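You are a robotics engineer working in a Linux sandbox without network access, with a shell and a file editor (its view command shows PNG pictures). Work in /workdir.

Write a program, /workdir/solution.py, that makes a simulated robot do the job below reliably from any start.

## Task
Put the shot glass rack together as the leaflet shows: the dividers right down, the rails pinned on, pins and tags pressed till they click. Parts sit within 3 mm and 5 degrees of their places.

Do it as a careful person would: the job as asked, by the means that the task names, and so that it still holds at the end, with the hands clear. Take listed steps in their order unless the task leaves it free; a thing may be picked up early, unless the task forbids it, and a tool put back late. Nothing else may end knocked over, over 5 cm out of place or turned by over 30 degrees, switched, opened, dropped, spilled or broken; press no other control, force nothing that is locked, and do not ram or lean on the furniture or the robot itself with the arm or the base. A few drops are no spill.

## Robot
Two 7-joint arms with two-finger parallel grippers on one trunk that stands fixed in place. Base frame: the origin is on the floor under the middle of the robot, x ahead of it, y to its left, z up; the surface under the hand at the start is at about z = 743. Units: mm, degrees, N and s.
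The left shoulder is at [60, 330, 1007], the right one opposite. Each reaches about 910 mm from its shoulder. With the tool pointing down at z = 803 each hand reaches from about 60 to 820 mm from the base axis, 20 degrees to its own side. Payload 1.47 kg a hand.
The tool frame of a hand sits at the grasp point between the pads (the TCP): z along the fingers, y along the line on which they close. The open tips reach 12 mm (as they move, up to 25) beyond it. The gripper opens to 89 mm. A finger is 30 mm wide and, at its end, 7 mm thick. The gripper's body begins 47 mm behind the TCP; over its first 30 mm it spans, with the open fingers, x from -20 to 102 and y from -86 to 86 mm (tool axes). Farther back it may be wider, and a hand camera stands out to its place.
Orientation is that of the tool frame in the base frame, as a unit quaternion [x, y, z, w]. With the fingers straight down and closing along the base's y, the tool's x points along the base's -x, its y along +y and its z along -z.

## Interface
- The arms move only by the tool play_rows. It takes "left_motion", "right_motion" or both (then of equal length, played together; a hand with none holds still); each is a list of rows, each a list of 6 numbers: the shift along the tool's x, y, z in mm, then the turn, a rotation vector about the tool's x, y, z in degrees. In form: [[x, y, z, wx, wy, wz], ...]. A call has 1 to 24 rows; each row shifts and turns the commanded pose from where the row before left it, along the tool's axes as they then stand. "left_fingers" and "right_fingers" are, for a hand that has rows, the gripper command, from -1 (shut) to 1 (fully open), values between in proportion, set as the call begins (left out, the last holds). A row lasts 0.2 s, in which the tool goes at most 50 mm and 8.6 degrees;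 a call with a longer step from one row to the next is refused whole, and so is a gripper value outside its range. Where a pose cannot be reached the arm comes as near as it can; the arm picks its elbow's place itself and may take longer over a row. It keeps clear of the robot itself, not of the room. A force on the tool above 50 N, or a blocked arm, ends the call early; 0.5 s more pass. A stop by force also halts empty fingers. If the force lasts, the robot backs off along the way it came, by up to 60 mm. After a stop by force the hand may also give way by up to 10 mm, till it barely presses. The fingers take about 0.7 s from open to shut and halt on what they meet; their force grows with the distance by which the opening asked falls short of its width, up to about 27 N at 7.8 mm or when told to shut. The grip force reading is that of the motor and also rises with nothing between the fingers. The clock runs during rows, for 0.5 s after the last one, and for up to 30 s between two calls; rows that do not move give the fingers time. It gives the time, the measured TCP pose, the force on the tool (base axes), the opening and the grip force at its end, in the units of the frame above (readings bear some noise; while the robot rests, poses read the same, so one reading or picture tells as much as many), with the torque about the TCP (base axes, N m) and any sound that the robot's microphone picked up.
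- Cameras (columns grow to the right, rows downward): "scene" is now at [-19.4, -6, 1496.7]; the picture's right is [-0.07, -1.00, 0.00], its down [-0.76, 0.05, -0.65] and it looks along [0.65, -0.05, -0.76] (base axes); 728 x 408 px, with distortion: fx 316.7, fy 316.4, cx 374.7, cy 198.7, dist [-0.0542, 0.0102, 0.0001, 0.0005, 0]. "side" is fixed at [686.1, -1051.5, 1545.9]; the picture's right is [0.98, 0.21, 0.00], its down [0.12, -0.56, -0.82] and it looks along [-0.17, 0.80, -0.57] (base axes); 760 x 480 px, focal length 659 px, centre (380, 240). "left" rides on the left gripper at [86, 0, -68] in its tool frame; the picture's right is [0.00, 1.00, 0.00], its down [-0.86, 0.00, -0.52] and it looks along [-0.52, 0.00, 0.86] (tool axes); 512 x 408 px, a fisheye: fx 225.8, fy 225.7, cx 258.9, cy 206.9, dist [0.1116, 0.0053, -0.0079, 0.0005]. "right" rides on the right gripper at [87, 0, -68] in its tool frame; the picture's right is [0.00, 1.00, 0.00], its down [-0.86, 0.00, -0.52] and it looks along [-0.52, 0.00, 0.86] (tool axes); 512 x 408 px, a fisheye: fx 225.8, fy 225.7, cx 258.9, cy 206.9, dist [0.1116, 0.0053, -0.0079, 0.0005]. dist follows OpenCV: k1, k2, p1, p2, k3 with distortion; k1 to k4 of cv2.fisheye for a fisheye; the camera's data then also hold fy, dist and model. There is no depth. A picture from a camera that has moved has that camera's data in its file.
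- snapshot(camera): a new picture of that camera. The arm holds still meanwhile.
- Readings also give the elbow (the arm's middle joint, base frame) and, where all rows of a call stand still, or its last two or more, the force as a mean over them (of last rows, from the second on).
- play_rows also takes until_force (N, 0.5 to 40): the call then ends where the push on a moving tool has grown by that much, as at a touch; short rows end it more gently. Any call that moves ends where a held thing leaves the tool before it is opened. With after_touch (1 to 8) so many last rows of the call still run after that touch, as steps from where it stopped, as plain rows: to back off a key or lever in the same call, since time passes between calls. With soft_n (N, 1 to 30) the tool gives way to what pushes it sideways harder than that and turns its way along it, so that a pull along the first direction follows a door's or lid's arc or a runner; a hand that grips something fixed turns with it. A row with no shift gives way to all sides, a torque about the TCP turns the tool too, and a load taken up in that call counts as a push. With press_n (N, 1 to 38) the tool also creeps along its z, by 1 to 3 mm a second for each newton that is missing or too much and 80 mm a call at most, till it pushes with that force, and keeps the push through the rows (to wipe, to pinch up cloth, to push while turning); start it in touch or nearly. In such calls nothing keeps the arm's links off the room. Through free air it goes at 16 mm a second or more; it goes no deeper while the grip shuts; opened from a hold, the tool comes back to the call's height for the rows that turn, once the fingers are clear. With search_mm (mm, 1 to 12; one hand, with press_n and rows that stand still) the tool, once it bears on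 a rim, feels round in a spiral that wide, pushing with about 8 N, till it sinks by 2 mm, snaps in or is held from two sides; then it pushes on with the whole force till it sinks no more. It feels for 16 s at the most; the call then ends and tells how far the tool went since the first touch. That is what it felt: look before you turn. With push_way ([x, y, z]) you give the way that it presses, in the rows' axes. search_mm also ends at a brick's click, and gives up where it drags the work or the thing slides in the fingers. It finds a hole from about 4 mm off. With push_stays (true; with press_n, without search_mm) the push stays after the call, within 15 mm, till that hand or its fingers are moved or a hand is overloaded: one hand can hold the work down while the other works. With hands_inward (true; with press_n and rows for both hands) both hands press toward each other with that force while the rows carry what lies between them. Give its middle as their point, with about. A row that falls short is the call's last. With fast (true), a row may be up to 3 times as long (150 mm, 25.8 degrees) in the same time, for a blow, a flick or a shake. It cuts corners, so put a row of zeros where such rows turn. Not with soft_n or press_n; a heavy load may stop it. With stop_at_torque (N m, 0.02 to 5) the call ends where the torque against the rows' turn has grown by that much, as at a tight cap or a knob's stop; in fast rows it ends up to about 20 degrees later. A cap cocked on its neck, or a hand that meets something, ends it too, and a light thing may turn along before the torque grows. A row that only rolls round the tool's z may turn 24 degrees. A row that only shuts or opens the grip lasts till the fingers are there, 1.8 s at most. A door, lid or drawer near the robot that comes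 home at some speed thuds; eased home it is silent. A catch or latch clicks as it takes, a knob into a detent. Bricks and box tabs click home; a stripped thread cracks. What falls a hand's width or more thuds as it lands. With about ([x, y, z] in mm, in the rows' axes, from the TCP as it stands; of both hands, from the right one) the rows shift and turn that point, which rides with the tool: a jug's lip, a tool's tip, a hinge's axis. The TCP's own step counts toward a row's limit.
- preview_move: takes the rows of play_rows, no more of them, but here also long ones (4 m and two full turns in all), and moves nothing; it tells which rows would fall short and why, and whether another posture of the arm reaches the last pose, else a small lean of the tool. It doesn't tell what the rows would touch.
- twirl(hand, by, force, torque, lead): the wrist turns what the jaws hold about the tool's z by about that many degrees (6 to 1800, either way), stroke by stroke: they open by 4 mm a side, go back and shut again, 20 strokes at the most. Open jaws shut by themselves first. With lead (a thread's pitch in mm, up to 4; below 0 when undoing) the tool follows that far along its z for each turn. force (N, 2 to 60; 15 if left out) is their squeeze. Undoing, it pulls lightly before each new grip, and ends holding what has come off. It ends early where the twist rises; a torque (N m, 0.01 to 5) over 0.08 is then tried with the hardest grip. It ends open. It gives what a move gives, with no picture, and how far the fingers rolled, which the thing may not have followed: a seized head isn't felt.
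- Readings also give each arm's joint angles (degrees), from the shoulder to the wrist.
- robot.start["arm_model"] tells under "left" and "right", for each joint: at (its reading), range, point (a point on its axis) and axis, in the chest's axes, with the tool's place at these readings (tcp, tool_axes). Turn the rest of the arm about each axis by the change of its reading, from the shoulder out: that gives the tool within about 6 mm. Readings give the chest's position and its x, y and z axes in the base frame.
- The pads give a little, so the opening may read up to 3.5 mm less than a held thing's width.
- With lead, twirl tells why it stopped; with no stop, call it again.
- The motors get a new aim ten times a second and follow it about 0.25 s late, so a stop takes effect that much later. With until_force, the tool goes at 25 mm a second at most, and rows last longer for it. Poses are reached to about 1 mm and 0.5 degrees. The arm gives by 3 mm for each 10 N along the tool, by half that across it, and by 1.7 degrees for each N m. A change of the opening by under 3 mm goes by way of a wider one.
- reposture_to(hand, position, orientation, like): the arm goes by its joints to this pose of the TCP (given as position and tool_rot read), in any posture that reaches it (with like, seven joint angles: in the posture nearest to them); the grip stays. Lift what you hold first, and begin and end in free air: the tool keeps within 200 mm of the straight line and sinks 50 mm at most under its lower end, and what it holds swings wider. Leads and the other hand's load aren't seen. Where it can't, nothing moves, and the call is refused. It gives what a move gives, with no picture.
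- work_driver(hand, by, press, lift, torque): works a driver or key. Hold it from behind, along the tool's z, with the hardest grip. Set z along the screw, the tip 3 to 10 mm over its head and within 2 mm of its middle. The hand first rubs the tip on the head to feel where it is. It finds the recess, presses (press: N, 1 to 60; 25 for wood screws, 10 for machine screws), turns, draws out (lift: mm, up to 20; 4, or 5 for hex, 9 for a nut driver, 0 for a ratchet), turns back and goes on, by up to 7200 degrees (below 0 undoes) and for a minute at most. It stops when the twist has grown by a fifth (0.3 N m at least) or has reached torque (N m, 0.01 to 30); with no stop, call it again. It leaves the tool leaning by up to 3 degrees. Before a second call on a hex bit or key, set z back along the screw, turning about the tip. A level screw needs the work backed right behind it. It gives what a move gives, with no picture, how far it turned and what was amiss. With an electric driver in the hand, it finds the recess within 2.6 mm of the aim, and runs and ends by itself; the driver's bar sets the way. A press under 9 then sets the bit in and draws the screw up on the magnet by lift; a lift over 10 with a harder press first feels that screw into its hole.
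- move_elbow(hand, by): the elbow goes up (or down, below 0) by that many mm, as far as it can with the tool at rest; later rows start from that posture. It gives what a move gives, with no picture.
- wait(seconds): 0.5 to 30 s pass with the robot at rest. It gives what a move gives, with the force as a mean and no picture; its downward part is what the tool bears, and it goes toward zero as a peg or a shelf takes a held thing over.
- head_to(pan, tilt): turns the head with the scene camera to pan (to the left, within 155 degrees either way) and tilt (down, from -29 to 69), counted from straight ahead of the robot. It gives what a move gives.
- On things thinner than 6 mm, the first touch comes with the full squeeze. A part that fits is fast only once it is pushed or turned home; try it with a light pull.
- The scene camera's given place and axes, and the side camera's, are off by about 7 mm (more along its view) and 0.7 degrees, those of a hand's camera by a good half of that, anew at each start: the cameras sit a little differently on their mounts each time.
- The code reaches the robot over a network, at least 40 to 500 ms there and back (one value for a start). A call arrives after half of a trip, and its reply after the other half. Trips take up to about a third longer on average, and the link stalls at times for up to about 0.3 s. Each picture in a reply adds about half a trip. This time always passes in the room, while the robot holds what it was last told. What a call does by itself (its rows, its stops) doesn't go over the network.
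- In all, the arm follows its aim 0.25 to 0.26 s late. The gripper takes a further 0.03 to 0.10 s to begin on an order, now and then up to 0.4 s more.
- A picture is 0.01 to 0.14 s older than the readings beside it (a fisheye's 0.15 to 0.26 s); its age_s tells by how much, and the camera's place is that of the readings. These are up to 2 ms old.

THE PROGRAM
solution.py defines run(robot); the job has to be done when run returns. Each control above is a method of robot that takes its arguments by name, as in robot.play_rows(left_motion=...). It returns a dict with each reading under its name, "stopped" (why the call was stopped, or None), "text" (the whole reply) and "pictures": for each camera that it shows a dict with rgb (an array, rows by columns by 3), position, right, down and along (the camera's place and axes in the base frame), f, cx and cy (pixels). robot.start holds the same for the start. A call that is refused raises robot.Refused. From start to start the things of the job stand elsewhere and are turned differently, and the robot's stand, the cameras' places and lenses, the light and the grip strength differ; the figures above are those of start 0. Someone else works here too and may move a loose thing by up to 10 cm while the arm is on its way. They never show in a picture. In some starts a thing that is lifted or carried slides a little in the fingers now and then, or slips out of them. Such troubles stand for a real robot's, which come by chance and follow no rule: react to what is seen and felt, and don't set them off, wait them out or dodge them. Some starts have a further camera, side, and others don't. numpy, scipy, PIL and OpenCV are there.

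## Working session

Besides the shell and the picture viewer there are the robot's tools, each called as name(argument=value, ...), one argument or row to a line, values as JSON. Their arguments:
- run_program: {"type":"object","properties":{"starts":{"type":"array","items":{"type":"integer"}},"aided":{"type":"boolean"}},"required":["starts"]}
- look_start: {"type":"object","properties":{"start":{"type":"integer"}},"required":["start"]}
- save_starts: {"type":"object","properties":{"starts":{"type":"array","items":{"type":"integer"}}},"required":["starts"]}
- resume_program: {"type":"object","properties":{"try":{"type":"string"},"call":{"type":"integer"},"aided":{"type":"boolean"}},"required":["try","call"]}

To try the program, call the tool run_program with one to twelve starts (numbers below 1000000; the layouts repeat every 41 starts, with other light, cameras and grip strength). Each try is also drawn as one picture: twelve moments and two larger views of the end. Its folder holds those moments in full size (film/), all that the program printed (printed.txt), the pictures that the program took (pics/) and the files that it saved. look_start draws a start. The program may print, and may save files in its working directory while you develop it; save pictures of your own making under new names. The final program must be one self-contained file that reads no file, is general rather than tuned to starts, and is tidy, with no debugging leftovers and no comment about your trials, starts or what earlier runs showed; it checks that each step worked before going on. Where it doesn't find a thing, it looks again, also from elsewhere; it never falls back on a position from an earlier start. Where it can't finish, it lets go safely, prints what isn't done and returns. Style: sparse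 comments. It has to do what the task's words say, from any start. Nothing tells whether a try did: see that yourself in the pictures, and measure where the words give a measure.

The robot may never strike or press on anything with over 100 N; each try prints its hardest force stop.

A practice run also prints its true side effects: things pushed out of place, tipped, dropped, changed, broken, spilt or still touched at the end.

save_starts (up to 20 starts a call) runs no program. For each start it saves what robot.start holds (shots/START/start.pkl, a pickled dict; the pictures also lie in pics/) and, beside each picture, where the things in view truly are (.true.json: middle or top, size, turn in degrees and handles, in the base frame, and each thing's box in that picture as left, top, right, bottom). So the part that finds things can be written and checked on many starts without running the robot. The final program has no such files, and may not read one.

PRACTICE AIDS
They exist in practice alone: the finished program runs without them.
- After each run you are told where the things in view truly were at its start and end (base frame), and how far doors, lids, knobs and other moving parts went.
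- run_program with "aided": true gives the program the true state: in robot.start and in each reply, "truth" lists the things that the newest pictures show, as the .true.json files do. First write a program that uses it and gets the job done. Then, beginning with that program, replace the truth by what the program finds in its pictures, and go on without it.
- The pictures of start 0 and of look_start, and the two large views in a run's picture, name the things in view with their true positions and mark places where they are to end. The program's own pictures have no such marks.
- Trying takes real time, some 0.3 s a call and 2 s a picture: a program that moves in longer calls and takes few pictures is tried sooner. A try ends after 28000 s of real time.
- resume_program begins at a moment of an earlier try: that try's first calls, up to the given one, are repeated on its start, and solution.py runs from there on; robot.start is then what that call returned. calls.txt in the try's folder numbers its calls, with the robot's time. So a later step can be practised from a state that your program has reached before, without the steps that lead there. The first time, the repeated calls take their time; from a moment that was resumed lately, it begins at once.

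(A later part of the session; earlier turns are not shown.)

```bash
cd /workdir && cat src/c_vision.py; cat tools/hooks.py tools/debug.py tools/dbg.sh tools/calls.py; ls runs | tail -30
```

```text
def sample(image, uv):
    points = np.asarray(uv, np.float32).reshape(-1, 2)
    rows = -(-len(points) // 1024)
    grid = np.zeros((max(rows, 1) * 1024, 2), np.float32)
    grid[:len(points)] = points
    values = cv2.remap(image, grid.reshape(-1, 1024, 2), None, cv2.INTER_LINEAR)
    return values.reshape(-1)[:len(points)].reshape(np.shape(uv)[:-1])


class Camera:
    """What is learnt of a hand's camera: how it sits on its mount, and its colour cast."""

    def __init__(self, picture):
        self.mount = Pose()
        pixels = np.asarray(picture["rgb"], np.float32)[30:240, 60:-60].reshape(-1, 3)
        pixels = pixels[pixels.max(1) < 245]
        pixels = pixels[pixels.mean(1) >= np.median(pixels.mean(1))]
        self.cast = np.median(pixels / pixels.mean(1, keepdims=True), axis=0)


def blur(image, sigma):
    return cv2.GaussianBlur(image.astype(np.float32), (0, 0), sigma)


class View:
    """One picture of a hand's camera; grippers are the boxes of the hands as they stood."""

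    def __init__(self, picture, camera, grippers):
        self.camera, self.grippers = camera, grippers
        axes = np.array([picture["right"], picture["down"], picture["along"]], float).T
        self.given = Pose(picture["position"], Rotation.from_matrix(axes).as_matrix())
        self.focal = vec(picture["f"], picture.get("fy", picture["f"]))
        self.centre = vec(picture["cx"], picture["cy"])
        self.dist = np.array(picture["dist"], float)
        self.rgb = np.asarray(picture["rgb"])
        self.images = {}

    @property
    def pose(self):
        return self.given @ self.camera.mount

    def project(self, points):
        local, k = self.pose.local(points), self.dist
        r = np.hypot(local[..., 0], local[..., 1]) + 1e-9
        t = np.minimum(np.arctan2(r, local[..., 2]), 1.5)
        bent = t * (1 + t * t * (k[0] + t * t * (k[1] + t * t * (k[2] + t * t * k[3]))))
        return local[..., :2] * (bent / r)[..., None] * self.focal + self.centre

    def sees(self, points, boxes=()):
        eye, uv = self.pose.p, self.project(points)
        seen = (np.linalg.norm(uv - self.centre, axis=-1) < 262) & (uv > 4).all(-1)
        seen &= (uv < vec(self.rgb.shape[1] - 5, self.rgb.shape[0] - 55)).all(-1)
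        for hiding, margin in ((self.grippers, 1.5), (boxes, -0.3)):
            for box in hiding:
                if seen.any():
                    seen[seen] = ~box.hides(eye, points[seen], margin)
        return seen

    def channel(self, colour):
        """Brightness, or how far the colour stands out from grey."""
        if colour not in self.images:
            r, g, b = np.moveaxis(self.rgb / self.camera.cast, 2, 0)
            image = {"grey": lambda: 60 * np.log((r + g + b) / 3 + 25),
                     "light": lambda: np.maximum(np.maximum(r, g), b) + 15,
                     "cream": lambda: np.clip(3 * (np.minimum(r, g) - b), -15, 50),
                     "red": lambda: np.maximum(r - np.maximum(g, b) - np.maximum(g - b, 0), 0),
                     "yellow": lambda: np.maximum(np.minimum(r, g) - b - 0.5 * np.maximum(r - 1.4 * g, 0), 0),
                     "green": lambda: np.maximum(g - np.maximum(r, b), 0),
                     "blue": lambda: np.maximum(b - np.maximum(r, g), 0)}[colour]()
            self.images[colour] = blur(image, 0.9 if colour == "cream" else 0.6)
        return self.images[colour]

    def mask(self, colour):
        """From 0 to 1, where the picture looks like a thing of that colour."""
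        if (colour, "mask") not in self.images:
            grey, light = self.channel("grey"), self.channel("light")
            if colour == "dark":
                mask = (blur(grey, 9) - grey) / 6
            elif colour == "ridge":
                mask = (cv2.morphologyEx(grey, cv2.MORPH_TOPHAT, np.ones((7, 7))) - 2) / 6
            elif colour == "rim":
                mask = np.minimum(self.mask("ridge"), 1 - self.mask("cream"))
            elif colour == "mesh":
                mask = blur(self.mask("rim"), 5) / 0.4 - 2 * blur(self.mask("cream"), 5)
            elif colour == "cream":
                mask = np.minimum((self.channel(colour) / light - 0.04) / 0.06, (0.2 - self.channel("yellow") / light) / 0.05)
                mask = np.minimum(mask, (0.1 - self.channel("green") / light) / 0.03)
            else:
                mask = (self.channel(colour) / light - (0.16 if colour in ("green", "blue") else 0.2)) / 0.12
            self.images[colour, "mask"] = np.clip(mask, 0, 1).astype(np.float32)
        return self.images[colour, "mask"]


def outline(shape, eye):
    """Points, ways along and ways outward of the shape's outline as seen from eye (own axes)."""
    ahead = unit(-eye)
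    across = unit(np.cross(ahead, Z if abs(ahead[2]) < 0.9 else X))
    axes = np.array([across, np.cross(ahead, across), ahead]).T

    def flatten(points):
        c = (points - eye) @ axes
        return c[:, :2] / np.maximum(c[:, 2:], 1.0) * np.linalg.norm(eye)

    loops = [hull[cv2.convexHull(flatten(hull).astype(np.float32), returnPoints=False)[:, 0]] for hull in shape.hulls]
    found = [np.zeros((0, 3, 3))]
    for loop in loops:
        sides = np.roll(loop, -1, 0) - loop
        rays = unit(loop + sides / 2 - eye)
        ends = np.cumsum(np.linalg.norm(np.cross(sides, rays), axis=1))
        at = np.arange(shape.spacing / 2, ends[-1], shape.spacing)
        i = np.searchsorted(ends, at)
        starts = np.r_[0, ends[:-1]]
        points = loop[i] + sides[i] * ((at - starts[i]) / (ends[i] - starts[i]))[:, None]
        outward = unit(np.cross(sides[i], points - eye))
        outward *= np.sign(np.sum(outward * (points - loop.mean(0)), axis=1))[:, None]
        keep = np.ones(len(points), bool)
        for other in loops:
            if other is not loop:
                a, q = flatten(other), flatten(points + outward)
                d = np.roll(a, -1, 0) - a
                turns = d[:, 0] * (q[:, None, 1] - a[:, 1]) - d[:, 1] * (q[:, None, 0] - a[:, 0])
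                keep &= ~((turns > 0).all(1) | (turns < 0).all(1))
        found.append(np.stack([points, unit(sides[i]), outward], 1)[keep])
    return np.concatenate(found)


def edge_points(view, thing, boxes):
    """For each kind of edge that the view should show: channel, points, pixels, normals and sure polarity."""
    shape, pose = thing.shape, thing.pose
    eye = pose.local(view.pose.p)
    facing = np.sum(unit(eye - shape.marks[:, 0]) * shape.marks[:, 3], axis=1) > 0.25
    kinds = [("grey", shape.marks[facing, :3], list(boxes) + thing.boxes())]
    if shape.hulls:
        kinds.append((shape.colour, outline(shape, eye), boxes))
    for colour, edges, hiding in kinds:
        edges = edges[view.sees(pose(edges[:, 0]), hiding)] if len(edges) else edges
        if len(edges):
            uv = view.project(pose(edges[:, 0]))
            normals = unit(view.project(pose(edges[:, 0] + 0.2 * edges[:, 1])) - uv)[:, ::-1] * vec(1, -1)
            outward = view.project(pose(edges[:, 0] + 0.2 * edges[:, 2])) - uv
            normals *= np.where(np.sum(normals * outward, axis=1) < 0, -1, 1)[:, None]
            # Beyond an edge whose side is turned away, the ground may be brighter or darker.
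            sure = (colour != "grey") | (np.sum(edges[:, 2] * (eye - edges[:, 0]), axis=1) > 0)
            yield colour, edges[:, 0], uv, normals, sure


def match_edges(view, thing, reach, boxes=()):
    """Seeks each edge across its way. Gives points, normals, pixels found and weights."""
    found = [(np.zeros((0, 3)), np.zeros((0, 2)), np.zeros((0, 2)), np.zeros(0))]
    offsets = np.arange(-reach - 1, reach + 1.01, 0.5)
    for colour, points, uv, normals, sure in edge_points(view, thing, boxes):
        line = uv[:, None] + offsets[:, None] * normals[:, None]
        along = normals[:, None, ::-1] * vec(1, -1)
        profile = sum(sample(view.channel(colour), line + k * along) for k in (-1, 0, 1)) / 3
        fall = profile[:, :-2] - profile[:, 2:]
        if reach <= 2:
            fall[~sure] = np.abs(fall[~sure])
        middle = fall[:, 1:-1]
        peaks = np.where((middle >= fall[:, :-2]) & (middle > fall[:, 2:]), np.maximum(middle, 0), 0)
        best = np.argmax(np.sqrt(peaks) * np.exp(-0.5 * (offsets[2:-2] / (0.8 * reach)) ** 2), axis=1)
        rows = np.arange(len(uv))
        a, b, c = (fall[rows, best + k] for k in range(3))
        shift = offsets[best + 2] + 0.5 * np.clip(0.5 * (a - c) / np.minimum(a - 2 * b + c, -1e-6), -0.5, 0.5)
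        weights = np.clip(peaks[rows, best] / (1.5 if colour == "grey" else 2.5) - 1, 0, 1)
        found.append((points, normals, uv + shift[:, None] * normals, weights))
    return tuple(np.concatenate(part) for part in zip(*found))


def misses(view, pose, match):
    return np.sum((view.project(pose(match[0])) - match[2]) * match[1], axis=1)


def solve(residuals, weights, prior, spread, scale):
    """A few robust Gauss-Newton steps from zero; prior is where the parameters' prior lies."""
    x = np.zeros(len(spread))
    base = residuals(x)
    J = np.stack([(residuals(step) - base) / 0.02 for step in np.eye(len(x)) * 0.02], 1)
    for _ in range(5):
        w = weights / (1 + ((base + J @ x) / scale) ** 2) ** 2 / (2 * scale) ** 2
        x = np.linalg.solve(J.T @ (J * w[:, None]) + np.diag(spread ** -2.0), prior / spread ** 2 - J.T @ (w * base))
    return x


def fit(views, thing, boxes=(), spread=None, frame=None, reaches=(5, 3, 2, 2)):
    """Fits a thing to the views. spread: how far it may be from its guess, in mm and degrees, in this frame."""
    spread = vec(*(spread or thing.shape.spread))
    guess = frame = frame or thing.pose
    own = guess.inverse() @ thing.pose
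    for reach in reaches:
        matches = [match_edges(view, Thing(thing.shape, frame @ own), reach, boxes) for view in views]
        weights = np.concatenate([np.zeros(0)] + [match[3] for match in matches])
        if weights.sum() < 12:
            return Thing(thing.shape, frame @ own, 0.0)

        def residuals(step):
            moved = frame.nudged(step) @ own
            return np.concatenate([misses(view, moved, match) for view, match in zip(views, matches)])

        step = solve(residuals, weights, frame.offset_to(guess), spread, 0.5 * reach)
        error = residuals(step)
        frame = frame.nudged(step)
    return Thing(thing.shape, frame @ own, float(np.mean(weights * np.exp(-0.5 * (error / 0.9) ** 2))))

# ---- development hooks ----
def _P(P): return (P.p, P.R)
def _true(th):
    T = globals().get('_truth') or []
    n = {'rack': 'shot glass rack', 'rail': 'top rail', 'pin': 'push pin', 'tag': 'rack tag'}.get(th.shape.name, th.shape.name)
    c = [t for t in T if t['name'] == n]
    if not c: return ''
    p = th.pose.p + (30 * Z if n == 'shot glass rack' else 0)
    t = min(c, key=lambda t: np.linalg.norm(p - t['centre']))
    return '| err %s y%d t%d' % (np.round(p - t['centre']), t['yaw'], t['tilt'])
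def _th(t): return '%s q%.2f %s %s' % (t.shape.name, t.quality, fmt(t.pose), _true(t))
def _install():
    import inspect
    G = globals(); out = open('fits.pkl', 'wb')
    def after(cls, name, f):
        old = getattr(cls, name)
        def new(self, *a, **k):
            r = old(self, *a, **k); f(self, r, *a, **k); return r
        setattr(cls, name, new)
    def before(cls, name, f):
        old = getattr(cls, name)
        def new(self, *a, **k):
            f(self, *a, **k); return old(self, *a, **k)
        setattr(cls, name, new)
    def look(self, hand):
        r = self.robot.snapshot(camera=hand); v = self.view_of(hand, r['pictures'][hand]); v.n = LOG.n; v.hand = hand
        G['_truth'] = (r.get('truth') or []); return v
    Arms.look = look
    def pack(views): return [(v.n, v.hand, _P(v.camera.mount), v.camera.cast, [(_P(b.pose), b.half) for b in v.grippers]) for v in views]
    old_refit, old_search, old_cal = refit, search, calibrate
    def _refit(views, thing, boxes, spread, axes, *more):
        t = _time.process_time(); r = old_refit(views, thing, boxes, spread, axes, *more)
        _pickle.dump(dict(kind='refit', n=LOG.n, views=pack(views), shape=thing.shape.name, marks=thing.shape.marks, sboxes=[(_P(b.pose), b.half) for b in thing.shape.boxes], clues=thing.shape.clues if thing.shape.name == 'rack' else None, pose=_P(thing.pose), boxes=[(_P(b.pose), b.half) for b in boxes], spread=spread, axes=axes.R, pivot=axes.p, result=[(_P(r.pose), r.quality)]), out); out.flush()
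        d = axes.offset_to(r.pose @ thing.pose.inverse() @ axes)
        DBG('   ', inspect.stack()[1].function, _th(r), 'moved', d, '%.0fs' % (_time.process_time() - t)); return r
    def _search(views, shape, centre, half, boxes=(), floors=(MAT_Z,), count=1, known=()):
        t = _time.process_time(); r = old_search(views, shape, centre, half, boxes, floors, count, known)
        _pickle.dump(dict(kind='search', marks=shape.marks, sboxes=[(_P(b.pose), b.half) for b in shape.boxes], clues=shape.clues if shape.name == 'rack' else None, yaws=shape.yaws, n=LOG.n, views=pack(views), shape=shape.name, centre=centre, half=half, boxes=[(_P(b.pose), b.half) for b in boxes], floors=floors, count=count, known=[_P(k.pose) for k in known], result=[(_P(x.pose), x.quality) for x in r]), out); out.flush()
        DBG('  search', shape.name, count, '%.0fs' % (_time.process_time() - t))
        for x in r: DBG('     ', _th(x))
        return r
    def _cal(views, rack):
        r = old_cal(views, rack); DBG('calibrated', fmt(r), [Pose().offset_to(c.mount) for c in {v.camera: 0 for v in views}]); return r
    G.update(refit=_refit, search=_search, calibrate=_cal, print=lambda *a, **k: (DBG('PRINT', *a), _print(*a, **k)))
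    after(Job, 'shove', lambda s, r, t, h: DBG(' shoved', r))
    after(Job, 'choose', lambda s, h, *a: DBG(' choose NONE') if not h else DBG(' choose', h.thing.shape.name, h.thing.pose.p, h.hand, {FIT: 'FIT', PASS: 'PASS', MOVE: 'MOVE'}[h.use], 'w', h.width, 'gap', h.gap, 'aside', h.aside, 'lean %.0f yaw %.0f cost %.1f' % (angle(h.pose.R[:, 2], -Z), lean_and_yaw(h.pose.R)[1], h.cost)))
    before(Job, 'fill', lambda s: DBG('FILL', *next((i, x.shape.name) for i, x in enumerate(s.bench.slots) if not x.done)))
    before(Job, 'look_over', lambda s: DBG('LOOK OVER', s.amiss))
    before(Arms, 'grope', lambda s, h, f: DBG(' grope'))
    before(Job, 'pass_on', lambda s, h: DBG(' pass_on', h))
    before(Job, 'lay_aside', lambda s, h: DBG(' lay_aside', h))
    before(Job, 'press', lambda s, h, slot: DBG(' press', h))
    after(Job, "pick", lambda s, r, h, sure: DBG(' picked', r, 'gap', s.arms.gap(h.hand)))
    after(Job, 'watch', lambda s, r, h, p: DBG('  watch', {k: (s.arms.pose(k).p.round(), round(lean_and_yaw(s.arms.pose(k).R)[1])) for k in HANDS}))
    before(Arms, 'park', lambda s, h, o: DBG('  park', h))
    def felt(s, r, h, goal, force, step): DBG('    feel', h, r, 'rest', goal.p - s.pose(h).p, 'F', s.force(h) if hasattr(s, 'force') else s.reading[h + '_ft_force'])
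    after(Arms, 'feel', felt)
_hooks = [_install]


# ---- development logger ----
import pickle as _pickle, time as _time, traceback as _tb, sys as _sys
np.set_printoptions(precision=1, suppress=True, linewidth=220)
_out = None
def _say(*a):
    global _out
    if _out is None: _out = open('debug.txt', 'w') if 'LOG' in globals() else _sys.stdout
    _print(*a, file=_out, flush=True)
_print = print
class _Log:
    def __init__(s, robot):
        s.r, s.Refused, s.start = robot, robot.Refused, robot.start
        s.f = open('replies.pkl', 'wb'); s.n = 0; s.t0 = _time.time(); s.last = robot.start; s.pics = 0
        s.put('start', {}, robot.start)
    def put(s, name, args, reply):
        d = dict(reply)
        if d.get('pictures'):
            d['pictures'] = {k: {**v, 'rgb': cv2.imencode('.png', v['rgb'])[1]} for k, v in d['pictures'].items()}
        _pickle.dump((name, args, d), s.f); s.f.flush()
    def __getattr__(s, name):
        def call(**args):
            try: reply = getattr(s.r, name)(**args)
            except s.Refused as e:
                s.put(name, args, {'refused': str(e)}); _say('   . REFUSED', name, str(e)[:200]); raise
            s.n += 1; s.put(name, args, reply); s.pics += name == 'snapshot'
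            if name == 'preview_move' and 'fall short' in reply['text']: _say('   . preview', reply['text'][:260].replace('\n', ' '))
            if 'left_position' in reply:
                s.last = reply
                if reply['stopped'] or reply.get('heard'):
                    h = 'left' if 'left_motion' in args else 'right'
                    _say('   . #%d' % s.n, h, reply[h + '_position'], 'F', reply[h + '_ft_force'], 'gap', reply[h + '_finger_gap'], (reply['stopped'] or '')[:90], reply.get('heard') or '')
            return reply
        return call
def DBG(*a):
    L = globals().get('LOG')
    _say('[#%d p%d %.0fs]' % (L.n, L.pics, L.last['clock']) if L else '', *a)
def fmt(P): return '%s yaw %.1f tilt %.1f' % (np.round(P.p, 1), P.yaw, angle(P.R[:, 2], Z))
_run = run
def run(robot):
    global LOG
    LOG = _Log(robot)
    for _f in globals().get('_hooks', []): _f()
    try: _run(LOG)
    except Exception: _tb.print_exc(file=_sys.stdout)
    print('END calls %d pics %d clock %.0f real %.0f cpu %.0f' % (LOG.n, LOG.pics, LOG.last['clock'], _time.time() - LOG.t0, _time.process_time()))
#!/bin/bash
# dbg.sh run from to
grep -v "park\|\. preview" /workdir/runs/$1/debug.txt | sed 's/stopped in row.*[^p]$//; s/stopped in row.*snap/SNAP/' | cut -c1-${4:-170} | sed -n "${2:-1},${3:-200}p"
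exec(open('/workdir/tools/lib.py').read())
run,a,b=sys.argv[1],int(sys.argv[2]),int(sys.argv[3]); n=0
for name,args,d in entries(run)[1:]:
    n+='refused' not in d
    if a<=n<=b and 'left_position' in d:
        h='left' if 'left_motion' in args or args.get('hand')=='left' else 'right'
        rows=np.array(args.get(h+'_motion',[[0]*6]))
        print(n,name[:4],h[0],len(rows),rows.sum(0)[:3],{k[-7:]:(round(v,2) if isinstance(v,float) else v) for k,v in args.items() if 'motion' not in k},'->',d[h+'_position'],'F',d[h+'_ft_force'],'g',d[h+'_finger_gap'],d[h+'_gripper_force'],(d['stopped'] or '')[:60],d.get('heard') or '')
013_start32
013_start35
013_start37
013_start4
013_start7
013_start8
014_start10
014_start12
014_start14
014_start15
014_start19
014_start2
014_start21
014_start3
014_start4
014_start5
014_start6
014_start9
015_start19
015_start23
015_start26
015_start27
015_start28
015_start29
015_start3
015_start30
015_start31
015_start33
015_start34
015_start46
```

```bash
cd /workdir && grep -n "#42[0-9]\|#43[0-9]\|#44[0-9]\|#45[0-9]" runs/015_start23/debug.txt | head -3; awk '/\[#41[0-9] /,/\[#47[0-9] /' runs/015_start23/debug.txt | grep -v "park\|\. preview" | cut -c1-200 | head -70; python tools/calls.py 015_start23 428 458
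```

```text
196:[#420 p81 777s]     feel left True rest [-0.8 -0.7 -0.5] F [-0.1, -0.3, 0.1]
197:[#426 p83 784s]     measure_load pin q0.78 [527.7  -0.5 866.7] yaw 89.3 tilt 45.3 | err [-0. -2.  1.] y-177 t46 moved [-0.9 -0.2  0.6  2.5 -0.7  0. ] 0s
198:[#431 p85 796s]   watch {'left': (array([276., -68., 890.]), 90), 'right': (array([529., -78., 927.]), -90)}
[#411 p79 760s]  picked True gap 8.1
[#411 p79 760s]  pass_on right
[#418 p81 772s]     measure_load pin q0.97 [527.9   0.5 865.6] yaw 89.2 tilt 44.3 | err [-0. -0. -0.] y-177 t46 moved [ 0.6 -0.4  0.  -0.5 -0.6 -0.5] 0s
[#420 p81 777s]     feel left True rest [-0.8 -0.7 -0.5] F [-0.1, -0.3, 0.1]
[#426 p83 784s]     measure_load pin q0.78 [527.7  -0.5 866.7] yaw 89.3 tilt 45.3 | err [-0. -2.  1.] y-177 t46 moved [-0.9 -0.2  0.6  2.5 -0.7  0. ] 0s
[#431 p85 796s]   watch {'left': (array([276., -68., 890.]), 90), 'right': (array([529., -78., 927.]), -90)}
[#431 p85 796s]     locate_rack rack q0.82 [361.   47.5 740.3] yaw 90.0 tilt 0.0 | err [-1. -0.  0.] y90 t0 moved [-0.7  0.   0.3  0.   0.   0.3] 0s
[#431 p85 796s]     measure_load pin q0.65 [275.2 -68.4 855. ] yaw -90.1 tilt 1.3 | err [0. 1. 0.] y4 t2 moved [ 0.6  0.1 -0.2 -0.6  1.3 -0. ] 4s
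[#431 p85 796s]     misplacement rail q0.75 [276.5  47.9 807.9] yaw 89.7 tilt 0.3 | err [-1. -1.  2.] y90 t0 moved [ 0.3 -0.5  1.6  0.2  0.2 -0.3] 0s
   . #434 left [276.6, -68.6, 864.5] F [-0.3, 0.0, 0.2] gap 18.0 stopped in row 6 (left hand): the force on the tool changed by as much as was asked; the c 
[#434 p85 813s]     feel left False rest [-0.2  1.1 -8.1] F [-0.3, 0.0, 0.2]
[#435 p85 815s] PRINT Trying again: the pin did not go in.
[#435 p85 815s] FILL 9 pin
[#441 p87 826s]   watch {'left': (array([276., -68., 889.]), 90), 'right': (array([378., -31., 956.]), -160)}
[#441 p87 826s]     locate_rack rack q0.88 [361.9  47.4 740.1] yaw 89.8 tilt 0.1 | err [-0. -1.  0.] y90 t0 moved [-0.2 -0.9  0.1 -0.   0.1 -0.1] 0s
[#441 p87 826s]     measure_load pin q0.79 [275.7 -67.6 854.8] yaw -90.1 tilt 0.5 | err [ 1.  0. -0.] y4 t2 moved [ 0.3  0.1 -0.1 -0.5 -0.  -0. ] 0s
[#441 p87 826s]     misplacement rail q0.80 [276.6  48.4 806.2] yaw 89.6 tilt 0.3 | err [ 1. -1.  0.] y90 t0 moved [ 0.7  0.3  0.1 -0.2  0.2 -0.2] 0s
[#443 p87 832s]     feel left True rest [0.1 0.9 0.5] F [0.3, -0.7, -0.1]
   . #445 left [277.0, -67.6, 848.8] F [0.2, 0.3, 0.5] gap 18.0 stopped in row 8 (left hand): the force on the tool changed by as much as was asked; the c 
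[#445 p87 836s]     feel left False rest [-0.1  0.1 -2.7] F [0.2, 0.3, 0.5]
   . #446 left [278.0, -68.2, 847.3] F [0.1, 1.2, 1.7] gap 18.0 stopped in row 12 (left hand): the force on the tool changed by as much as was asked; the  
[#446 p87 839s]     feel left False rest [ -1.1   0.7 -15.6] F [0.1, 1.2, 1.7]
[#447 p87 841s] PRINT Trying again: the pin did not go in.
[#447 p87 841s]  lay_aside left
   . #456 left [566.8, 183.2, 845.0] F [-1.1, 2.1, 2.2] gap 17.7 stopped in row 10 (left hand): the force on the tool passed its limit at 51 N (the reading 
[#456 p87 860s] PRINT Trying again: the left hand was stopped on its way: stopped in row 10 (left hand): the force on the tool passed its limit at 51 N (the readings are from after the stop); the comm
[#456 p87 860s] FILL 9 pin
[#463 p89 877s]   watch {'left': (array([274., -69., 892.]), 90), 'right': (array([385., -69., 958.]), -180)}
[#463 p89 877s]     locate_rack rack q0.00 [361.5  47.3 740. ] yaw 90.0 tilt 0.0 | err [-141. -241.  -15.] y160 t6 moved [-0.1  0.4  0.  -0.  -0.   0.2] 4s
[#475 p92 898s]   search rack 1 5s
428 play l 24 [ 104.4  -55.7 -258.1] {} -> [470.1, 279.4, 999.0] F [0.1, 0.3, -0.2] g 18.0 28.4  
429 play l 23 [346.7 187.  123. ] {} -> [276.0, -68.2, 889.5] F [0.1, -1.4, -0.2] g 18.0 28.0  
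432 play l 4 [-0.7 -1.2 20.1] {} -> [276.3, -66.5, 868.5] F [0.7, 1.2, -0.3] g 18.0 28.2  
433 play l 3 [ 1.  -0.  -0.9] {} -> [276.5, -67.8, 868.5] F [0.1, 0.3, -0.4] g 18.0 27.8  
434 play l 10 [-0.2 -0.2 12.1] {'l_force': 6} -> [276.6, -68.6, 864.5] F [-0.3, 0.0, 0.2] g 18.0 28.0 stopped in row 6 (left hand): the force on the tool changed  
435 play l 6 [ -0.2   0.6 -20.9] {} -> [276.2, -68.9, 885.6] F [0.3, -0.3, 0.6] g 18.0 27.5  
437 play l 4 [-1.1 -0.1 -3.8] {} -> [276.3, -67.8, 889.3] F [-0.5, -0.5, 0.1] g 18.0 28.2  
439 play r 16 [ -35.6 -143.1   26.1] {'fingers': 1.0} -> [378.5, -31.2, 956.0] F [0.0, 0.8, 0.3] g 88.7 0.0  
442 play l 4 [-0.8 -0.4 20.1] {} -> [276.2, -66.4, 870.4] F [0.2, 0.9, 0.5] g 18.0 28.4  
443 play l 11 [ 0.5 -0.2 14.3] {'l_force': 6} -> [276.0, -67.7, 855.6] F [0.3, -0.7, -0.1] g 18.0 27.8  
444 play l 3 [-0.3 -0.9 -0. ] {} -> [277.5, -67.6, 856.0] F [0.4, 0.3, -0.4] g 18.0 28.2  
445 play l 8 [-0.   0.4  9.9] {'l_force': 8} -> [277.0, -67.6, 848.8] F [0.2, 0.3, 0.5] g 18.0 27.9 stopped in row 8 (left hand): the force on the tool changed  
446 play l 19 [ 0.  -0.2 17.1] {'l_force': 18} -> [278.0, -68.2, 847.3] F [0.1, 1.2, 1.7] g 18.0 27.6 stopped in row 12 (left hand): the force on the tool changed 
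447 play l 9 [ -0.5   0.7 -37.8] {} -> [277.5, -67.2, 885.0] F [0.4, 0.1, -3.3] g 18.0 27.9  
449 play r 24 [-140.6  147.9  -17.5] {} -> [400.0, -430.5, 980.1] F [1.1, 0.0, 0.0] g 88.7 0.2  
450 play r 3 [0. 0. 0.] {} -> [400.1, -430.5, 980.0] F [-0.1, -1.2, 0.2] g 88.7 0.0  
452 play l 16 [ -66.7 -331.9   51.9] {} -> [562.9, 146.7, 845.8] F [-3.0, -0.8, 20.0] g 17.7 27.9  
454 play l 4 [-19.6 -26.2  14.7] {} -> [563.3, 168.6, 841.1] F [1.3, -12.8, 28.5] g 17.7 27.7  
456 play l 14 [-10.8   0.   10. ] {} -> [566.8, 183.2, 845.0] F [-1.1, 2.1, 2.2] g 17.7 27.8 stopped in row 10 (left hand): the force on the tool passed  
458 play l 14 [274.1 266.6 -45.2] {} -> [274.2, -69.3, 892.0] F [0.7, -1.5, -0.2] g 17.7 27.5  
```

```bash
cd /workdir && cat tools/lib.py | head -60; for r in 015_start26 015_start46; do awk '/FILL 7 pin/,/LOOK OVER/' runs/$r/debug.txt | grep -A1 "misplacement rail\|feel\|snap\|PRINT" | grep -v "park\|\. preview\|^--\|measure_load\|locate_rack\|watch" | sed 's/stopped in row.*[^p]$//; s/stopped in row.*snap/SNAP/' | cut -c1-150 | head -60; done
```

```text
import glob,pickle,sys,time,json
for _f in sorted(glob.glob('/workdir/src/*.py')): exec(compile(open(_f).read(),_f,'exec'))
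np.set_printoptions(precision=1,suppress=True,linewidth=200)
def entries(run):
    run=run if run.startswith('/') else '/workdir/runs/'+run
    out=[]
    with open(run+'/replies.pkl','rb') as f:
        while True:
            try: out.append(pickle.load(f))
            except (EOFError,pickle.UnpicklingError): return out
def decode(d):
    d=dict(d)
    if d.get('pictures'): d['pictures']={k:{**v,'rgb':cv2.imdecode(v['rgb'],1)} for k,v in d['pictures'].items()}
    return d
class Fake:
    class Refused(Exception): pass
    def __init__(s,start): s.start=start
def load(run,first=False):
    """arms, list of views (each with .truth, .n, .reading)"""
    E=entries(run); A=Arms(Fake(decode(E[0][2]))); V=[]; n=0
    if first:
        for h in HANDS: A.view_of(h,A.reading['pictures'][h])
    for name,args,d in E[1:]:
        n+='refused' not in d
        if 'left_position' in d: A.reading=d
        if name=='snapshot' and args['camera'] in HANDS:
            v=A.view_of(args['camera'],decode(d)['pictures'][args['camera']]); v.truth=d.get('truth'); v.n=n; v.reading=A.reading; V.append(v)
    return A,V
def alltruth(V):
    d={}
    for v in V:
        for t in v.truth or []: d[(t['name'],tuple(t['centre']))]=t
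    return list(d.values())
def mkview(l,cams):
    A=Arms(Fake(l['state'])); A.cameras=cams
    return A.view_of(l['cam'],l['pic'])
def draw(v,things=(),k=1,boxes=(),crop=None,at=None,wire=()):
    im=cv2.resize(v.rgb,None,fx=k,fy=k,interpolation=cv2.INTER_CUBIC)[...,::-1].copy(); pts=[]
    for t in things:
        for e in edge_points(v,t,boxes):
            for q in e[2]:
                pts.append(q); cv2.circle(im,tuple(np.round(((q+.5)*k-.5)*8).astype(int)),8 if k>1 else 4,(255,0,255) if t.shape.colour!='red' else (0,255,0),-1,cv2.LINE_AA,3)
    for b in wire:
        c=b.corners()
        for i in range(8):
            for j in (1,2,4):
                if not i&j:
                    l=c[i]+np.linspace(0,1,20)[:,None]*(c[i|j]-c[i]); q=(v.project(l)+.5)*k-.5
                    cv2.polylines(im,[np.round(q*8).astype(np.int32)],False,(0,255,255),1,cv2.LINE_AA,3)
    if at is not None: pts=[v.project(np.array(at,float))]
    if crop and pts:
        c=np.clip((np.mean(pts,0)*k).astype(int),0,np.array(im.shape[1::-1])-1); im=np.pad(im,((crop,crop),(crop,crop),(0,0)))[c[1]:c[1]+2*crop,c[0]:c[0]+2*crop]
    elif crop: im=im[:2*crop,:2*crop]*0
    return im
def tile(ims,cols,out='/workdir/view/a.png'):
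    ims=[np.dstack([i]*3) if i.ndim==2 else i for i in ims]
    H=max(i.shape[0] for i in ims);W=max(i.shape[1] for i in ims)
    ims=[np.pad(np.clip(i,0,255).astype(np.uint8),((0,H-i.shape[0]),(0,W-i.shape[1]),(0,0))) for i in ims]
    while len(ims)%cols: ims.append(ims[0]*0)
    cv2.imwrite(out,np.vstack([np.hstack(ims[i:i+cols]) for i in range(0,len(ims),cols)]))
[#345 p69 785s]     feel right True rest [-0.4  0.9  0.8] F [-0.4, 0.5, -0.9]
[#346 p69 787s]     feel right True rest [ 0.1 -0.4  0.5] F [0.4, -0.4, 0.0]
[#351 p69 796s]  picked True gap 8.1
[#361 p71 818s]     feel left True rest [-0.4 -0.1 -1. ] F [-0.3, -0.5, -0.1]
[#374 p75 844s]     misplacement rail q0.59 [445.7  -0.8 805.2] yaw 90.7 tilt 0.0 | err [-0.  0. -1.] y91 t0 moved [ 0.1 -0.7 -0.7  0.   0.   0.3] 2s
[#376 p75 859s]     feel left True rest [0.3 0.9 0.1] F [1.1, -0.1, 0.3]
[#378 p75 863s]     feel left True rest [ 0.3 -0.6 -3.3] F [-2.7, 2.2, 4.3]
   . #379 left [445.8, -116.1, 839.9] F [-5.7, 6.0, 18.4] gap 17.9  snap
[#379 p75 868s]     feel left True rest [-0.1  0.7 -8. ] F [-5.7, 6.0, 18.4]
[#390 p78 892s]     feel right True rest [-0.5  0.4 -0.4] F [0.4, 0.4, 0.0]
[#391 p78 894s]     feel right True rest [0.5 0.3 0.4] F [0.2, -0.2, 0.0]
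[#396 p78 903s]  picked True gap 7.9
[#407 p80 925s]     feel left True rest [ 0.9  0.4 -0.6] F [0.1, -0.9, -0.2]
[#420 p84 942s]     misplacement rail q0.92 [445.9  -2.  804.9] yaw 90.4 tilt 0.1 | err [ 1. -1. -1.] y90 t0 moved [-0.4  0.3 -0.7 -0.1  0.1 -0.1] 0s
[#423 p84 955s]     feel left True rest [-0.1 -0.  -1. ] F [0.1, 0.3, 1.3]
[#424 p84 958s]     feel left True rest [ 0.   0.4 -2. ] F [-2.4, 1.8, 6.8]
   . #425 left [446.0, 113.3, 837.2] F [-0.4, 1.6, 2.3] gap 18.3 SNAP
[#425 p84 962s]     feel left False rest [-1.2  1.2 -6.1] F [-0.4, 1.6, 2.3]
[#434 p87 982s]     feel right True rest [0.3 0.7 1.7] F [-0.6, 0.5, -0.2]
[#435 p87 983s]     feel right True rest [0.  0.6 0.1] F [0.6, 0.9, 0.2]
[#440 p87 993s]  picked True gap 8.0
[#455 p89 1022s]     feel left True rest [-0.4  0.5  0.9] F [-0.5, -0.3, 0.0]
[#471 p93 1053s]     misplacement rail q0.69 [276.   -0.9 805.7] yaw 90.5 tilt 0.2 | err [-0. -1. -0.] y90 t0 moved [ 1.4  1.6 -0.2  0.1  0.2  0.4] 0s
[#474 p93 1061s]     feel left True rest [ 0.4 -0.7 -0.8] F [0.5, 0.3, 0.3]
[#476 p93 1066s]     feel left True rest [-0.4  2.6 -2.4] F [-0.9, 2.6, 4.3]
   . #477 left [277.7, -119.0, 838.2] F [-0.4, -0.7, 11.9] gap 17.8  snap
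[#477 p93 1070s]     feel left True rest [-0.4  2.1 -7.3] F [-0.4, -0.7, 11.9]
[#487 p96 1088s]     feel right True rest [ 0.7  0.5 -0.2] F [0.5, -1.2, -0.1]
   . #488 right [565.2, -337.3, 768.1] F [-0.3, -0.2, 0.8] gap 23.8 
[#488 p96 1091s]     feel right False rest [ 0.8 -1.1 -2.4] F [-0.3, -0.2, 0.8]
[#493 p96 1100s]  picked True gap 7.9
[#503 p98 1124s]     feel left True rest [-1.9 -1.1  0.2] F [0.2, -0.5, -1.1]
[#517 p102 1150s]     misplacement rail q0.94 [277.2  -5.2 805.9] yaw 91.3 tilt 0.2 | err [ 1. -0. -0.] y91 t0 moved [ 0.4  0.4  0.1  0.2 -0.   0.5] 0
[#519 p102 1157s]     feel left True rest [-1.2  0.2 -0.8] F [0.8, 1.3, 0.1]
[#521 p102 1161s]     feel left True rest [ 0.   0.  -2.2] F [-2.2, 1.7, 7.1]
   . #522 left [275.9, 109.1, 837.4] F [-0.1, 1.7, 1.9] gap 17.8 SNAP
[#522 p102 1166s]     feel left False rest [-0.1  0.3 -6.5] F [-0.1, 1.7, 1.9]
[#532 p105 1184s]     feel right True rest [-0.6 -1.4 -0.6] F [0.0, -0.3, -0.1]
[#533 p105 1186s]     feel right True rest [ 0.3 -0.6  0.3] F [0.4, -0.3, -0.1]
[#538 p105 1195s]  picked True gap 9.9
[#549 p107 1222s]     feel right True rest [-0.6 -0.2  1.3] F [-1.5, 0.4, -0.5]
   . #550 right [365.0, -125.8, 825.2] F [-0.8, -0.3, -0.9] gap 9.9 SNAP
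[#550 p107 1224s]     feel right False rest [-0.6 -0.4 -6.3] F [-0.8, -0.3, -0.9]
[#560 p110 1243s]     feel right True rest [ 0.5 -0.2  0.5] F [0.6, -0.4, -0.7]
[#561 p110 1245s]     feel right True rest [ 0.3  0.6 -0.2] F [-0.7, 0.0, -0.1]
[#566 p110 1254s]  picked True gap 10.3
[#579 p112 1289s]     feel right True rest [0.5 0.6 0.1] F [-0.6, -0.4, -0.4]
   . #580 right [360.5, 117.5, 831.1] F [0.1, 0.6, -0.1] gap 10.3 SNAP
[#580 p112 1292s]     feel right False rest [ 0.5  0.1 -5.5] F [0.1, 0.6, -0.1]
[#346 p70 715s]     feel right True rest [0.3 1.3 0.6] F [0.1, -0.2, 0.7]
   . #347 right [567.6, -268.5, 768.0] F [-0.7, 0.1, -0.5] gap 23.8 
[#347 p70 717s]     feel right False rest [-0.3 -0.3 -2.3] F [-0.7, 0.1, -0.5]
[#360 p73 736s]   search pin 3 4s
[#360 p73 736s] PRINT Trying again: the grasp missed the pin.
[#360 p73 736s] FILL 7 pin
[#366 p74 755s]     feel right True rest [-1.1 -1.2 -1. ] F [0.6, 0.2, 0.5]
[#367 p74 757s]     feel right True rest [ 1.8 -0.2  0.2] F [0.4, -0.2, -0.2]
[#372 p74 765s]  picked True gap 8.0
[#383 p76 788s]     feel left True rest [-0.3  0.7 -1.3] F [-0.2, -0.2, -0.8]
[#400 p80 825s]     misplacement rail q0.77 [494.3  -2.2 806.4] yaw 90.7 tilt 0.6 | err [-1. -0.  0.] y91 t0 moved [ 0.3  0.2  0.3  0.6  0.  -0.1] 0s
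[#402 p80 830s]     feel left True rest [ 0.4  0.2 -0.5] F [-0.3, 0.2, 1.8]
[#403 p80 833s]     feel left True rest [ 0.5 -0.1 -2. ] F [-1.6, 2.0, 6.9]
   . #404 left [498.7, -120.2, 838.8] F [-4.3, 2.6, 15.7] gap 17.6  snap
[#404 p80 837s]     feel left True rest [-2.1  1.8 -8.3] F [-4.3, 2.6, 15.7]
[#418 p83 866s]     feel right True rest [-1.4  0.8 -1. ] F [-1.3, 0.4, 0.4]
[#419 p83 869s]     feel right True rest [0.9 0.8 0.3] F [0.3, -0.5, -0.1]
[#424 p83 877s]  picked True gap 7.9
[#434 p85 895s]     feel left True rest [ 0.1 -0.3 -0.8] F [0.5, 0.4, 0.4]
[#446 p89 909s]     misplacement rail q0.92 [496.6  -4.5 805.2] yaw 90.6 tilt 0.1 | err [ 1. -1. -1.] y91 t0 moved [ 0.2  0.1 -0.3 -0.   0.  -0.3] 0s
[#448 p89 915s]     feel left True rest [-0.   0.1 -0.4] F [0.6, -1.8, 2.5]
[#449 p89 917s]     feel left True rest [-0.4 -0.1 -2.5] F [-3.3, 0.6, 7.5]
   . #450 left [496.4, 108.3, 840.4] F [-7.6, 4.4, 22.7] gap 17.8  snap
[#450 p89 921s]     feel left True rest [-1.6  0.2 -8.2] F [-7.6, 4.4, 22.7]
[#460 p92 941s]     feel right True rest [-0.9 -0.5 -0.4] F [-0.2, -0.4, 0.3]
[#461 p92 943s]     feel right True rest [ 0.6 -0.   0.3] F [0.0, -0.4, 0.3]
[#466 p92 951s]  picked True gap 8.0
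[#483 p94 979s]     feel left True rest [-1.6 -0.6 -0.8] F [-0.2, -0.1, -0.1]
[#497 p98 1007s]     misplacement rail q0.76 [327.9  -4.2 805.7] yaw 90.9 tilt 0.2 | err [-0.  1. -0.] y91 t0 moved [ 2.  -0.1 -0.1 -0.2 -0.1  0.3] 0s
[#499 p98 1016s]     feel left True rest [-0.7 -0.7  1.1] F [0.0, 0.7, -0.1]
[#501 p98 1020s]     feel left True rest [-0.1  0.6 -3. ] F [1.4, 2.2, 4.0]
[#502 p98 1025s]     feel left True rest [-0.2  2.6 -6.5] F [-2.4, 5.1, 15.0]
[#504 p98 1029s]  press left
   . #511 left [329.0, -121.5, 848.3] F [-2.7, 4.6, 10.5] gap 0.0  snap
[#512 p98 1047s]     feel left True rest [ -0.1   0.4 -10.6] F [-3.8, 6.4, 18.7]
[#520 p101 1061s]     feel right True rest [-0.6  1.6  0.1] F [0.4, -0.2, 0.2]
[#521 p101 1063s]     feel right True rest [-0.2 -0.4  0.6] F [1.0, -0.5, -0.1]
[#526 p101 1071s]  picked True gap 36.9
[#531 p101 1082s]     feel right True rest [-1.5  0.2  0.1] F [0.1, -0.2, -0.3]
   . #532 right [611.0, 40.1, 768.7] F [-1.2, 0.3, 0.5] gap 36.9 
[#532 p101 1085s]     feel right False rest [ -1.8  -0.6 -14. ] F [-1.2, 0.3, 0.5]
[#551 p105 1124s]     feel left True rest [0.4 0.9 0.6] F [0.5, -0.3, 0.3]
[#552 p105 1126s]     feel left True rest [-0.5 -0.2 -1. ] F [0.9, 0.0, -0.3]
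[#557 p105 1134s]  picked True gap 8.1
[#565 p107 1147s]     feel right True rest [-0.8  0.4  0.5] F [-0.2, -0.4, 0.0]
[#579 p111 1169s]     misplacement rail q0.73 [327.7  -7.1 806.7] yaw 91.2 tilt 0.2 | err [ 1. -0.  1.] y91 t0 moved [-0.3  0.3  0.7 -0.  -0.1  0.3] 0
   . #581 right [323.9, 106.8, 861.2] F [0.3, 0.1, 0.2] gap 18.2 
[#581 p111 1178s]     feel right False rest [-0.2 -0.6 -4.1] F [0.3, 0.1, 0.2]
[#583 p111 1183s]     feel right True rest [-0.1 -0.2 -2.4] F [-1.6, -1.5, 5.3]
   . #584 right [325.9, 108.2, 839.8] F [-4.0, -5.8, 16.5] gap 18.2  snap
[#584 p111 1187s]     feel right True rest [-1.3 -1.7 -7.1] F [-4.0, -5.8, 16.5]
[#594 p114 1208s]     feel right True rest [-0.1  0.2 -0.2] F [-0.2, 0.1, -0.2]
[#595 p114 1211s]     feel right True rest [-0.9 -1.4 -1.7] F [0.3, 1.9, 2.8]
[#600 p114 1219s]  picked True gap 29.9
[#605 p114 1232s]     feel right True rest [-2.3  2.   1.6] F [-0.4, -0.1, -0.7]
   . #606 right [639.5, 38.1, 772.4] F [-0.4, 0.1, 0.6] gap 29.9 
[#606 p114 1234s]     feel right False rest [ -1.4   1.7 -13.5] F [-0.4, 0.1, 0.6]
[#629 p118 1273s]     feel right True rest [-0.2  0.1  0.4] F [-0.1, -0.3, -0.4]
[#630 p118 1275s]     feel right True rest [-0.7  0.1 -2.2] F [-0.5, -1.4, 2.0]
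[#635 p118 1283s]  picked True gap 30.0
```

```bash
cd /workdir && ls runs/015_start3 runs/015_start3/film runs/015_start33/film; tools/dbg.sh 015_start3 40 140 150 | grep -v "feel\|watch"
```

```text
runs/015_start3:
calls.txt
debug.txt
film
film.png
fits.pkl
pics
printed.txt
replies.pkl
solution.py

runs/015_start3/film:
00_0s.png
01_24s.png
02_69s.png
03_110s.png
04_169s.png
05_215s.png
06_283s.png
07_352s.png
08_435s.png
09_558s.png
10_753s.png
11_929s.png

runs/015_start33/film:
00_0s.png
01_57s.png
02_127s.png
03_220s.png
04_311s.png
05_486s.png
06_668s.png
07_979s.png
08_1151s.png
09_1427s.png
10_1667s.png
11_1973s.png
[#121 p28 250s]     locate_rack rack q0.78 [360.   -1.1 739.8] yaw 90.0 tilt 0.1 | err [-0. -0. -0.] y90 t0 moved [ 0.2 -0.1 -0.2 -0.1 -0.  -0. ] 0s
[#121 p28 250s]     measure_load long divider q0.85 [389.9  -3.8 848.6] yaw -90.0 tilt 0.7 | err [-0.  0. -0.] y-90 t1 moved [ 0.6  0.4  0.7 -0.6 -0.6
   . #129 left [389.9, -0.4, 804.4] F [-0.1, 0.0, 0.8] gap 3.4 
[#133 p30 271s]     locate_rack rack q0.77 [359.7  -1.2 739.8] yaw 90.1 tilt 0.0 | err [-0. -0. -0.] y90 t0 moved [-0.1  0.3 -0.2 -0.  -0.   0.1] 0s
[#133 p30 271s]     misplacement long divider q0.77 [390.   -1.2 772.3] yaw 90.1 tilt 0.1 | err [ 0. -1.  0.] y-90 t0 moved [-0.  -0.3  0.4  0.1 -0.  
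[#133 p30 271s] FILL 1 long divider
[#133 p30 271s]  choose long divider [610.8 141.4 745.8] left PASS w 54 gap 70 aside 0 lean 1 yaw 171 cost 8.0
[#136 p31 276s]     recheck long divider q0.87 [611.5 140.9 745.8] yaw -9.3 tilt 90.7 | err [ 0. -0.  2.] y-9 t90 moved [ 0.6 -0.5 -0.1  0.1  0.  -0.1
   . #140 left [641.6, 136.0, 762.0] F [-0.8, 1.1, 1.3] gap 70.2 
[#145 p31 294s]  picked True gap 54.5
[#145 p31 294s]  pass_on left
[#152 p33 306s]     measure_load long divider q0.83 [530.   -0.3 868. ] yaw -0.8 tilt 44.2 | err [ 0. -0. -0.] y-1 t44 moved [-0.6  0.7  1.7 -0.6 -0.3
[#160 p35 318s]     measure_load long divider q0.87 [529.8  -0.3 867.6] yaw -1.1 tilt 44.6 | err [-0. -0. -0.] y-1 t44 moved [ 0.1  0.4 -0.8  0.3  0.1
[#166 p37 327s]     locate_rack rack q0.79 [359.3  -0.9 739.9] yaw 90.1 tilt 0.1 | err [-1.  0. -0.] y90 t0 moved [ 0.3  0.4 -0.1  0.1 -0.  -0. ] 0s
[#166 p37 327s]     measure_load long divider q0.93 [327.3  -2.8 849.8] yaw -90.0 tilt 0.7 | err [-2. -1. -0.] y-90 t0 moved [ 0.8  0.7  0.5  0.  -0.5
   . #171 right [330.5, 61.4, 803.1] F [-0.7, 0.0, 0.3] gap 2.6 
[#175 p39 344s]     locate_rack rack q0.78 [359.5   1.7 740. ] yaw 90.2 tilt 0.1 | err [-0. -0. -0.] y90 t0 moved [ 2.6 -0.2 -0.   0.  -0.   0.1] 0s
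[#175 p39 344s]     misplacement long divider q0.85 [329.2   1.6 772.2] yaw 90.1 tilt 0.1 | err [-1.  1.  0.] y-90 t0 moved [-0.   0.4  0.2 -0.2 -0.  
[#175 p39 344s] FILL 2 short divider
[#175 p39 344s]  choose short divider [618.8 303.3 770.4] left FIT w 3 gap 19 aside 0 lean 0 yaw 180 cost 3.1
[#178 p40 348s]     recheck short divider q0.92 [619.2 302.9 770.5] yaw -0.1 tilt 0.1 | err [ 0. -0.  0.] y0 t0 moved [ 0.4 -0.3  0.   0.  -0.  -0. ] 
[#187 p40 364s]  picked True gap 2.8
[#197 p42 384s]     locate_rack rack q0.80 [359.6   1.3 740. ] yaw 90.1 tilt 0.1 | err [-0. -1. -0.] y90 t0 moved [-0.5 -0.1 -0.   0.  -0.  -0.1] 0s
[#197 p42 384s]     measure_load short divider q0.87 [358.3   3.1 849. ] yaw -0.2 tilt 0.3 | err [-1.  0.  0.] y0 t0 moved [-0.9  0.3  0.1  0.   0.4  
   . #205 left [361.0, 1.5, 804.8] F [0.0, 0.7, 1.0] gap 2.8 
[#209 p44 405s]     locate_rack rack q0.81 [359.6   1.2 739.9] yaw 90.1 tilt 0.0 | err [-0.  0. -0.] y90 t0 moved [-0.1  0.  -0.1  0.   0.   0. ] 0s
[#209 p44 405s]     misplacement short divider q0.77 [359.7   1.4 772.3] yaw -179.8 tilt 0.1 | err [-1. -1.  0.] y0 t0 moved [ 0.  -0.2  0.5 -0.1  0. 
[#209 p44 405s] FILL 3 short divider
[#209 p44 405s]  choose short divider [619.  339.2 770.3] left FIT w 3 gap 19 aside 0 lean 0 yaw 180 cost 3.1
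[#212 p45 410s]     recheck short divider q0.92 [618.7 339.1 770.3] yaw -0.1 tilt 0.4 | err [-0.  0.  0.] y0 t0 moved [-0.2 -0.1  0.   0.6  0.   0. ] 
[#222 p45 427s]  picked True gap 2.9
[#232 p47 447s]     locate_rack rack q0.84 [360.1   1.4 739.9] yaw 90.1 tilt 0.0 | err [ 0.  0. -0.] y90 t0 moved [ 0.2 -0.4 -0.1  0.  -0.  -0. ] 0s
[#232 p47 447s]     measure_load short divider q0.83 [358.3 -63.4 849.3] yaw 0.3 tilt 0.3 | err [-1. -0.  0.] y0 t0 moved [-0.5  0.2 -0.2 -0.2 -0.1  0
   . #240 left [361.1, -58.5, 804.0] F [1.0, 0.4, 0.4] gap 2.5 
[#244 p49 468s]     locate_rack rack q0.84 [360.8   1.6 740. ] yaw 90.2 tilt 0.0 | err [-0. -0. -0.] y90 t0 moved [ 0.2 -0.7 -0.   0.  -0.   0.1] 0s
[#244 p49 468s]     misplacement short divider q0.78 [361.  -58.5 772.3] yaw -179.9 tilt 0.1 | err [ 0. -1.  0.] y0 t0 moved [ 0.   0.1  0.3 -0.1  0. 
[#244 p49 468s] FILL 4 short divider
[#244 p49 468s]  choose short divider [619.1 267.2 770.4] left FIT w 3 gap 19 aside 0 lean 0 yaw 180 cost 3.1
[#247 p50 473s]     recheck short divider q0.94 [619.6 267.  770.4] yaw -0.1 tilt 0.1 | err [1. 0. 0.] y0 t0 moved [ 0.5 -0.2  0.   0.2 -0.  -0. ] 0s
[#256 p50 490s] PRINT Trying again: the short divider slipped from the left hand.
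[#256 p50 490s] FILL 4 short divider
[#265 p53 500s]   search short divider 1 21s
[#265 p53 500s]       short divider q0.51 [621.7 266.8 772.8] yaw 1.4 tilt 2.2 | err [-1. -1. -8.] y1 t8
[#275 p56 538s]   search short divider 1 18s
[#275 p56 538s]       short divider q0.49 [622.  266.4 772.9] yaw 1.7 tilt 2.1 | err [-1. -2. -8.] y1 t8
[#284 p59 571s]   search short divider 1 17s
[#284 p59 571s]       short divider q0.54 [621.8 265.4 772.4] yaw 2.4 tilt 2.1 | err [-1. -3. -9.] y1 t8
[#293 p62 603s]   search short divider 1 15s
[#293 p62 603s]       short divider q0.53 [621.9 270.5 771.3] yaw 178.7 tilt 3.1 | err [ -1.   2. -10.] y1 t8
[#303 p65 634s]   search short divider 1 20s
[#303 p65 634s]       short divider q0.29 [630.6 259.6 766.9] yaw -4.3 tilt 32.3 | err [  8.  -8. -14.] y1 t8
[#312 p68 669s]   search short divider 1 17s
[#312 p68 669s]       short divider q0.34 [649.8 259.3 766.2] yaw -4.0 tilt 30.0 | err [ 27.  -9. -15.] y1 t8
[#322 p71 702s]   search short divider 1 5s
[#322 p71 702s]       short divider q0.02 [500.5 267.7 769.7] yaw -0.2 tilt 0.3 | err [-123.   -0.  -11.] y1 t8
[#332 p74 723s]   search short divider 1 29s
[#332 p74 723s]       short divider q0.24 [374.    0.9 824.9] yaw 0.2 tilt 2.4 | err [12. -1. 53.] y0 t0
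[#341 p77 766s]   search short divider 1 17s
[#341 p77 766s]       short divider q0.05 [436.9  19.9 766.1] yaw -90.2 tilt 15.2 | err [75. 18. -6.] y0 t0
[#350 p80 798s]   search short divider 1 4s
[#360 p83 818s]   search short divider 1 31s
[#360 p83 818s]       short divider q0.28 [353.8 -49.8 824.2] yaw 179.8 tilt 19.1 | err [-7.  8. 52.] y0 t0
[#370 p86 868s]   search short divider 1 5s
[#381 p89 895s]   search short divider 1 5s
[#391 p92 916s]   search short divider 1 6s
[#391 p92 916s] PRINT Not finished: no short divider is to be found. Not done: 1 x short divider, 2 x rail, 4 x pin, 2 x tag.
[#395 p92 929s] PRINT END calls 395 pics 92 clock 929 real 1588 cpu 294
```

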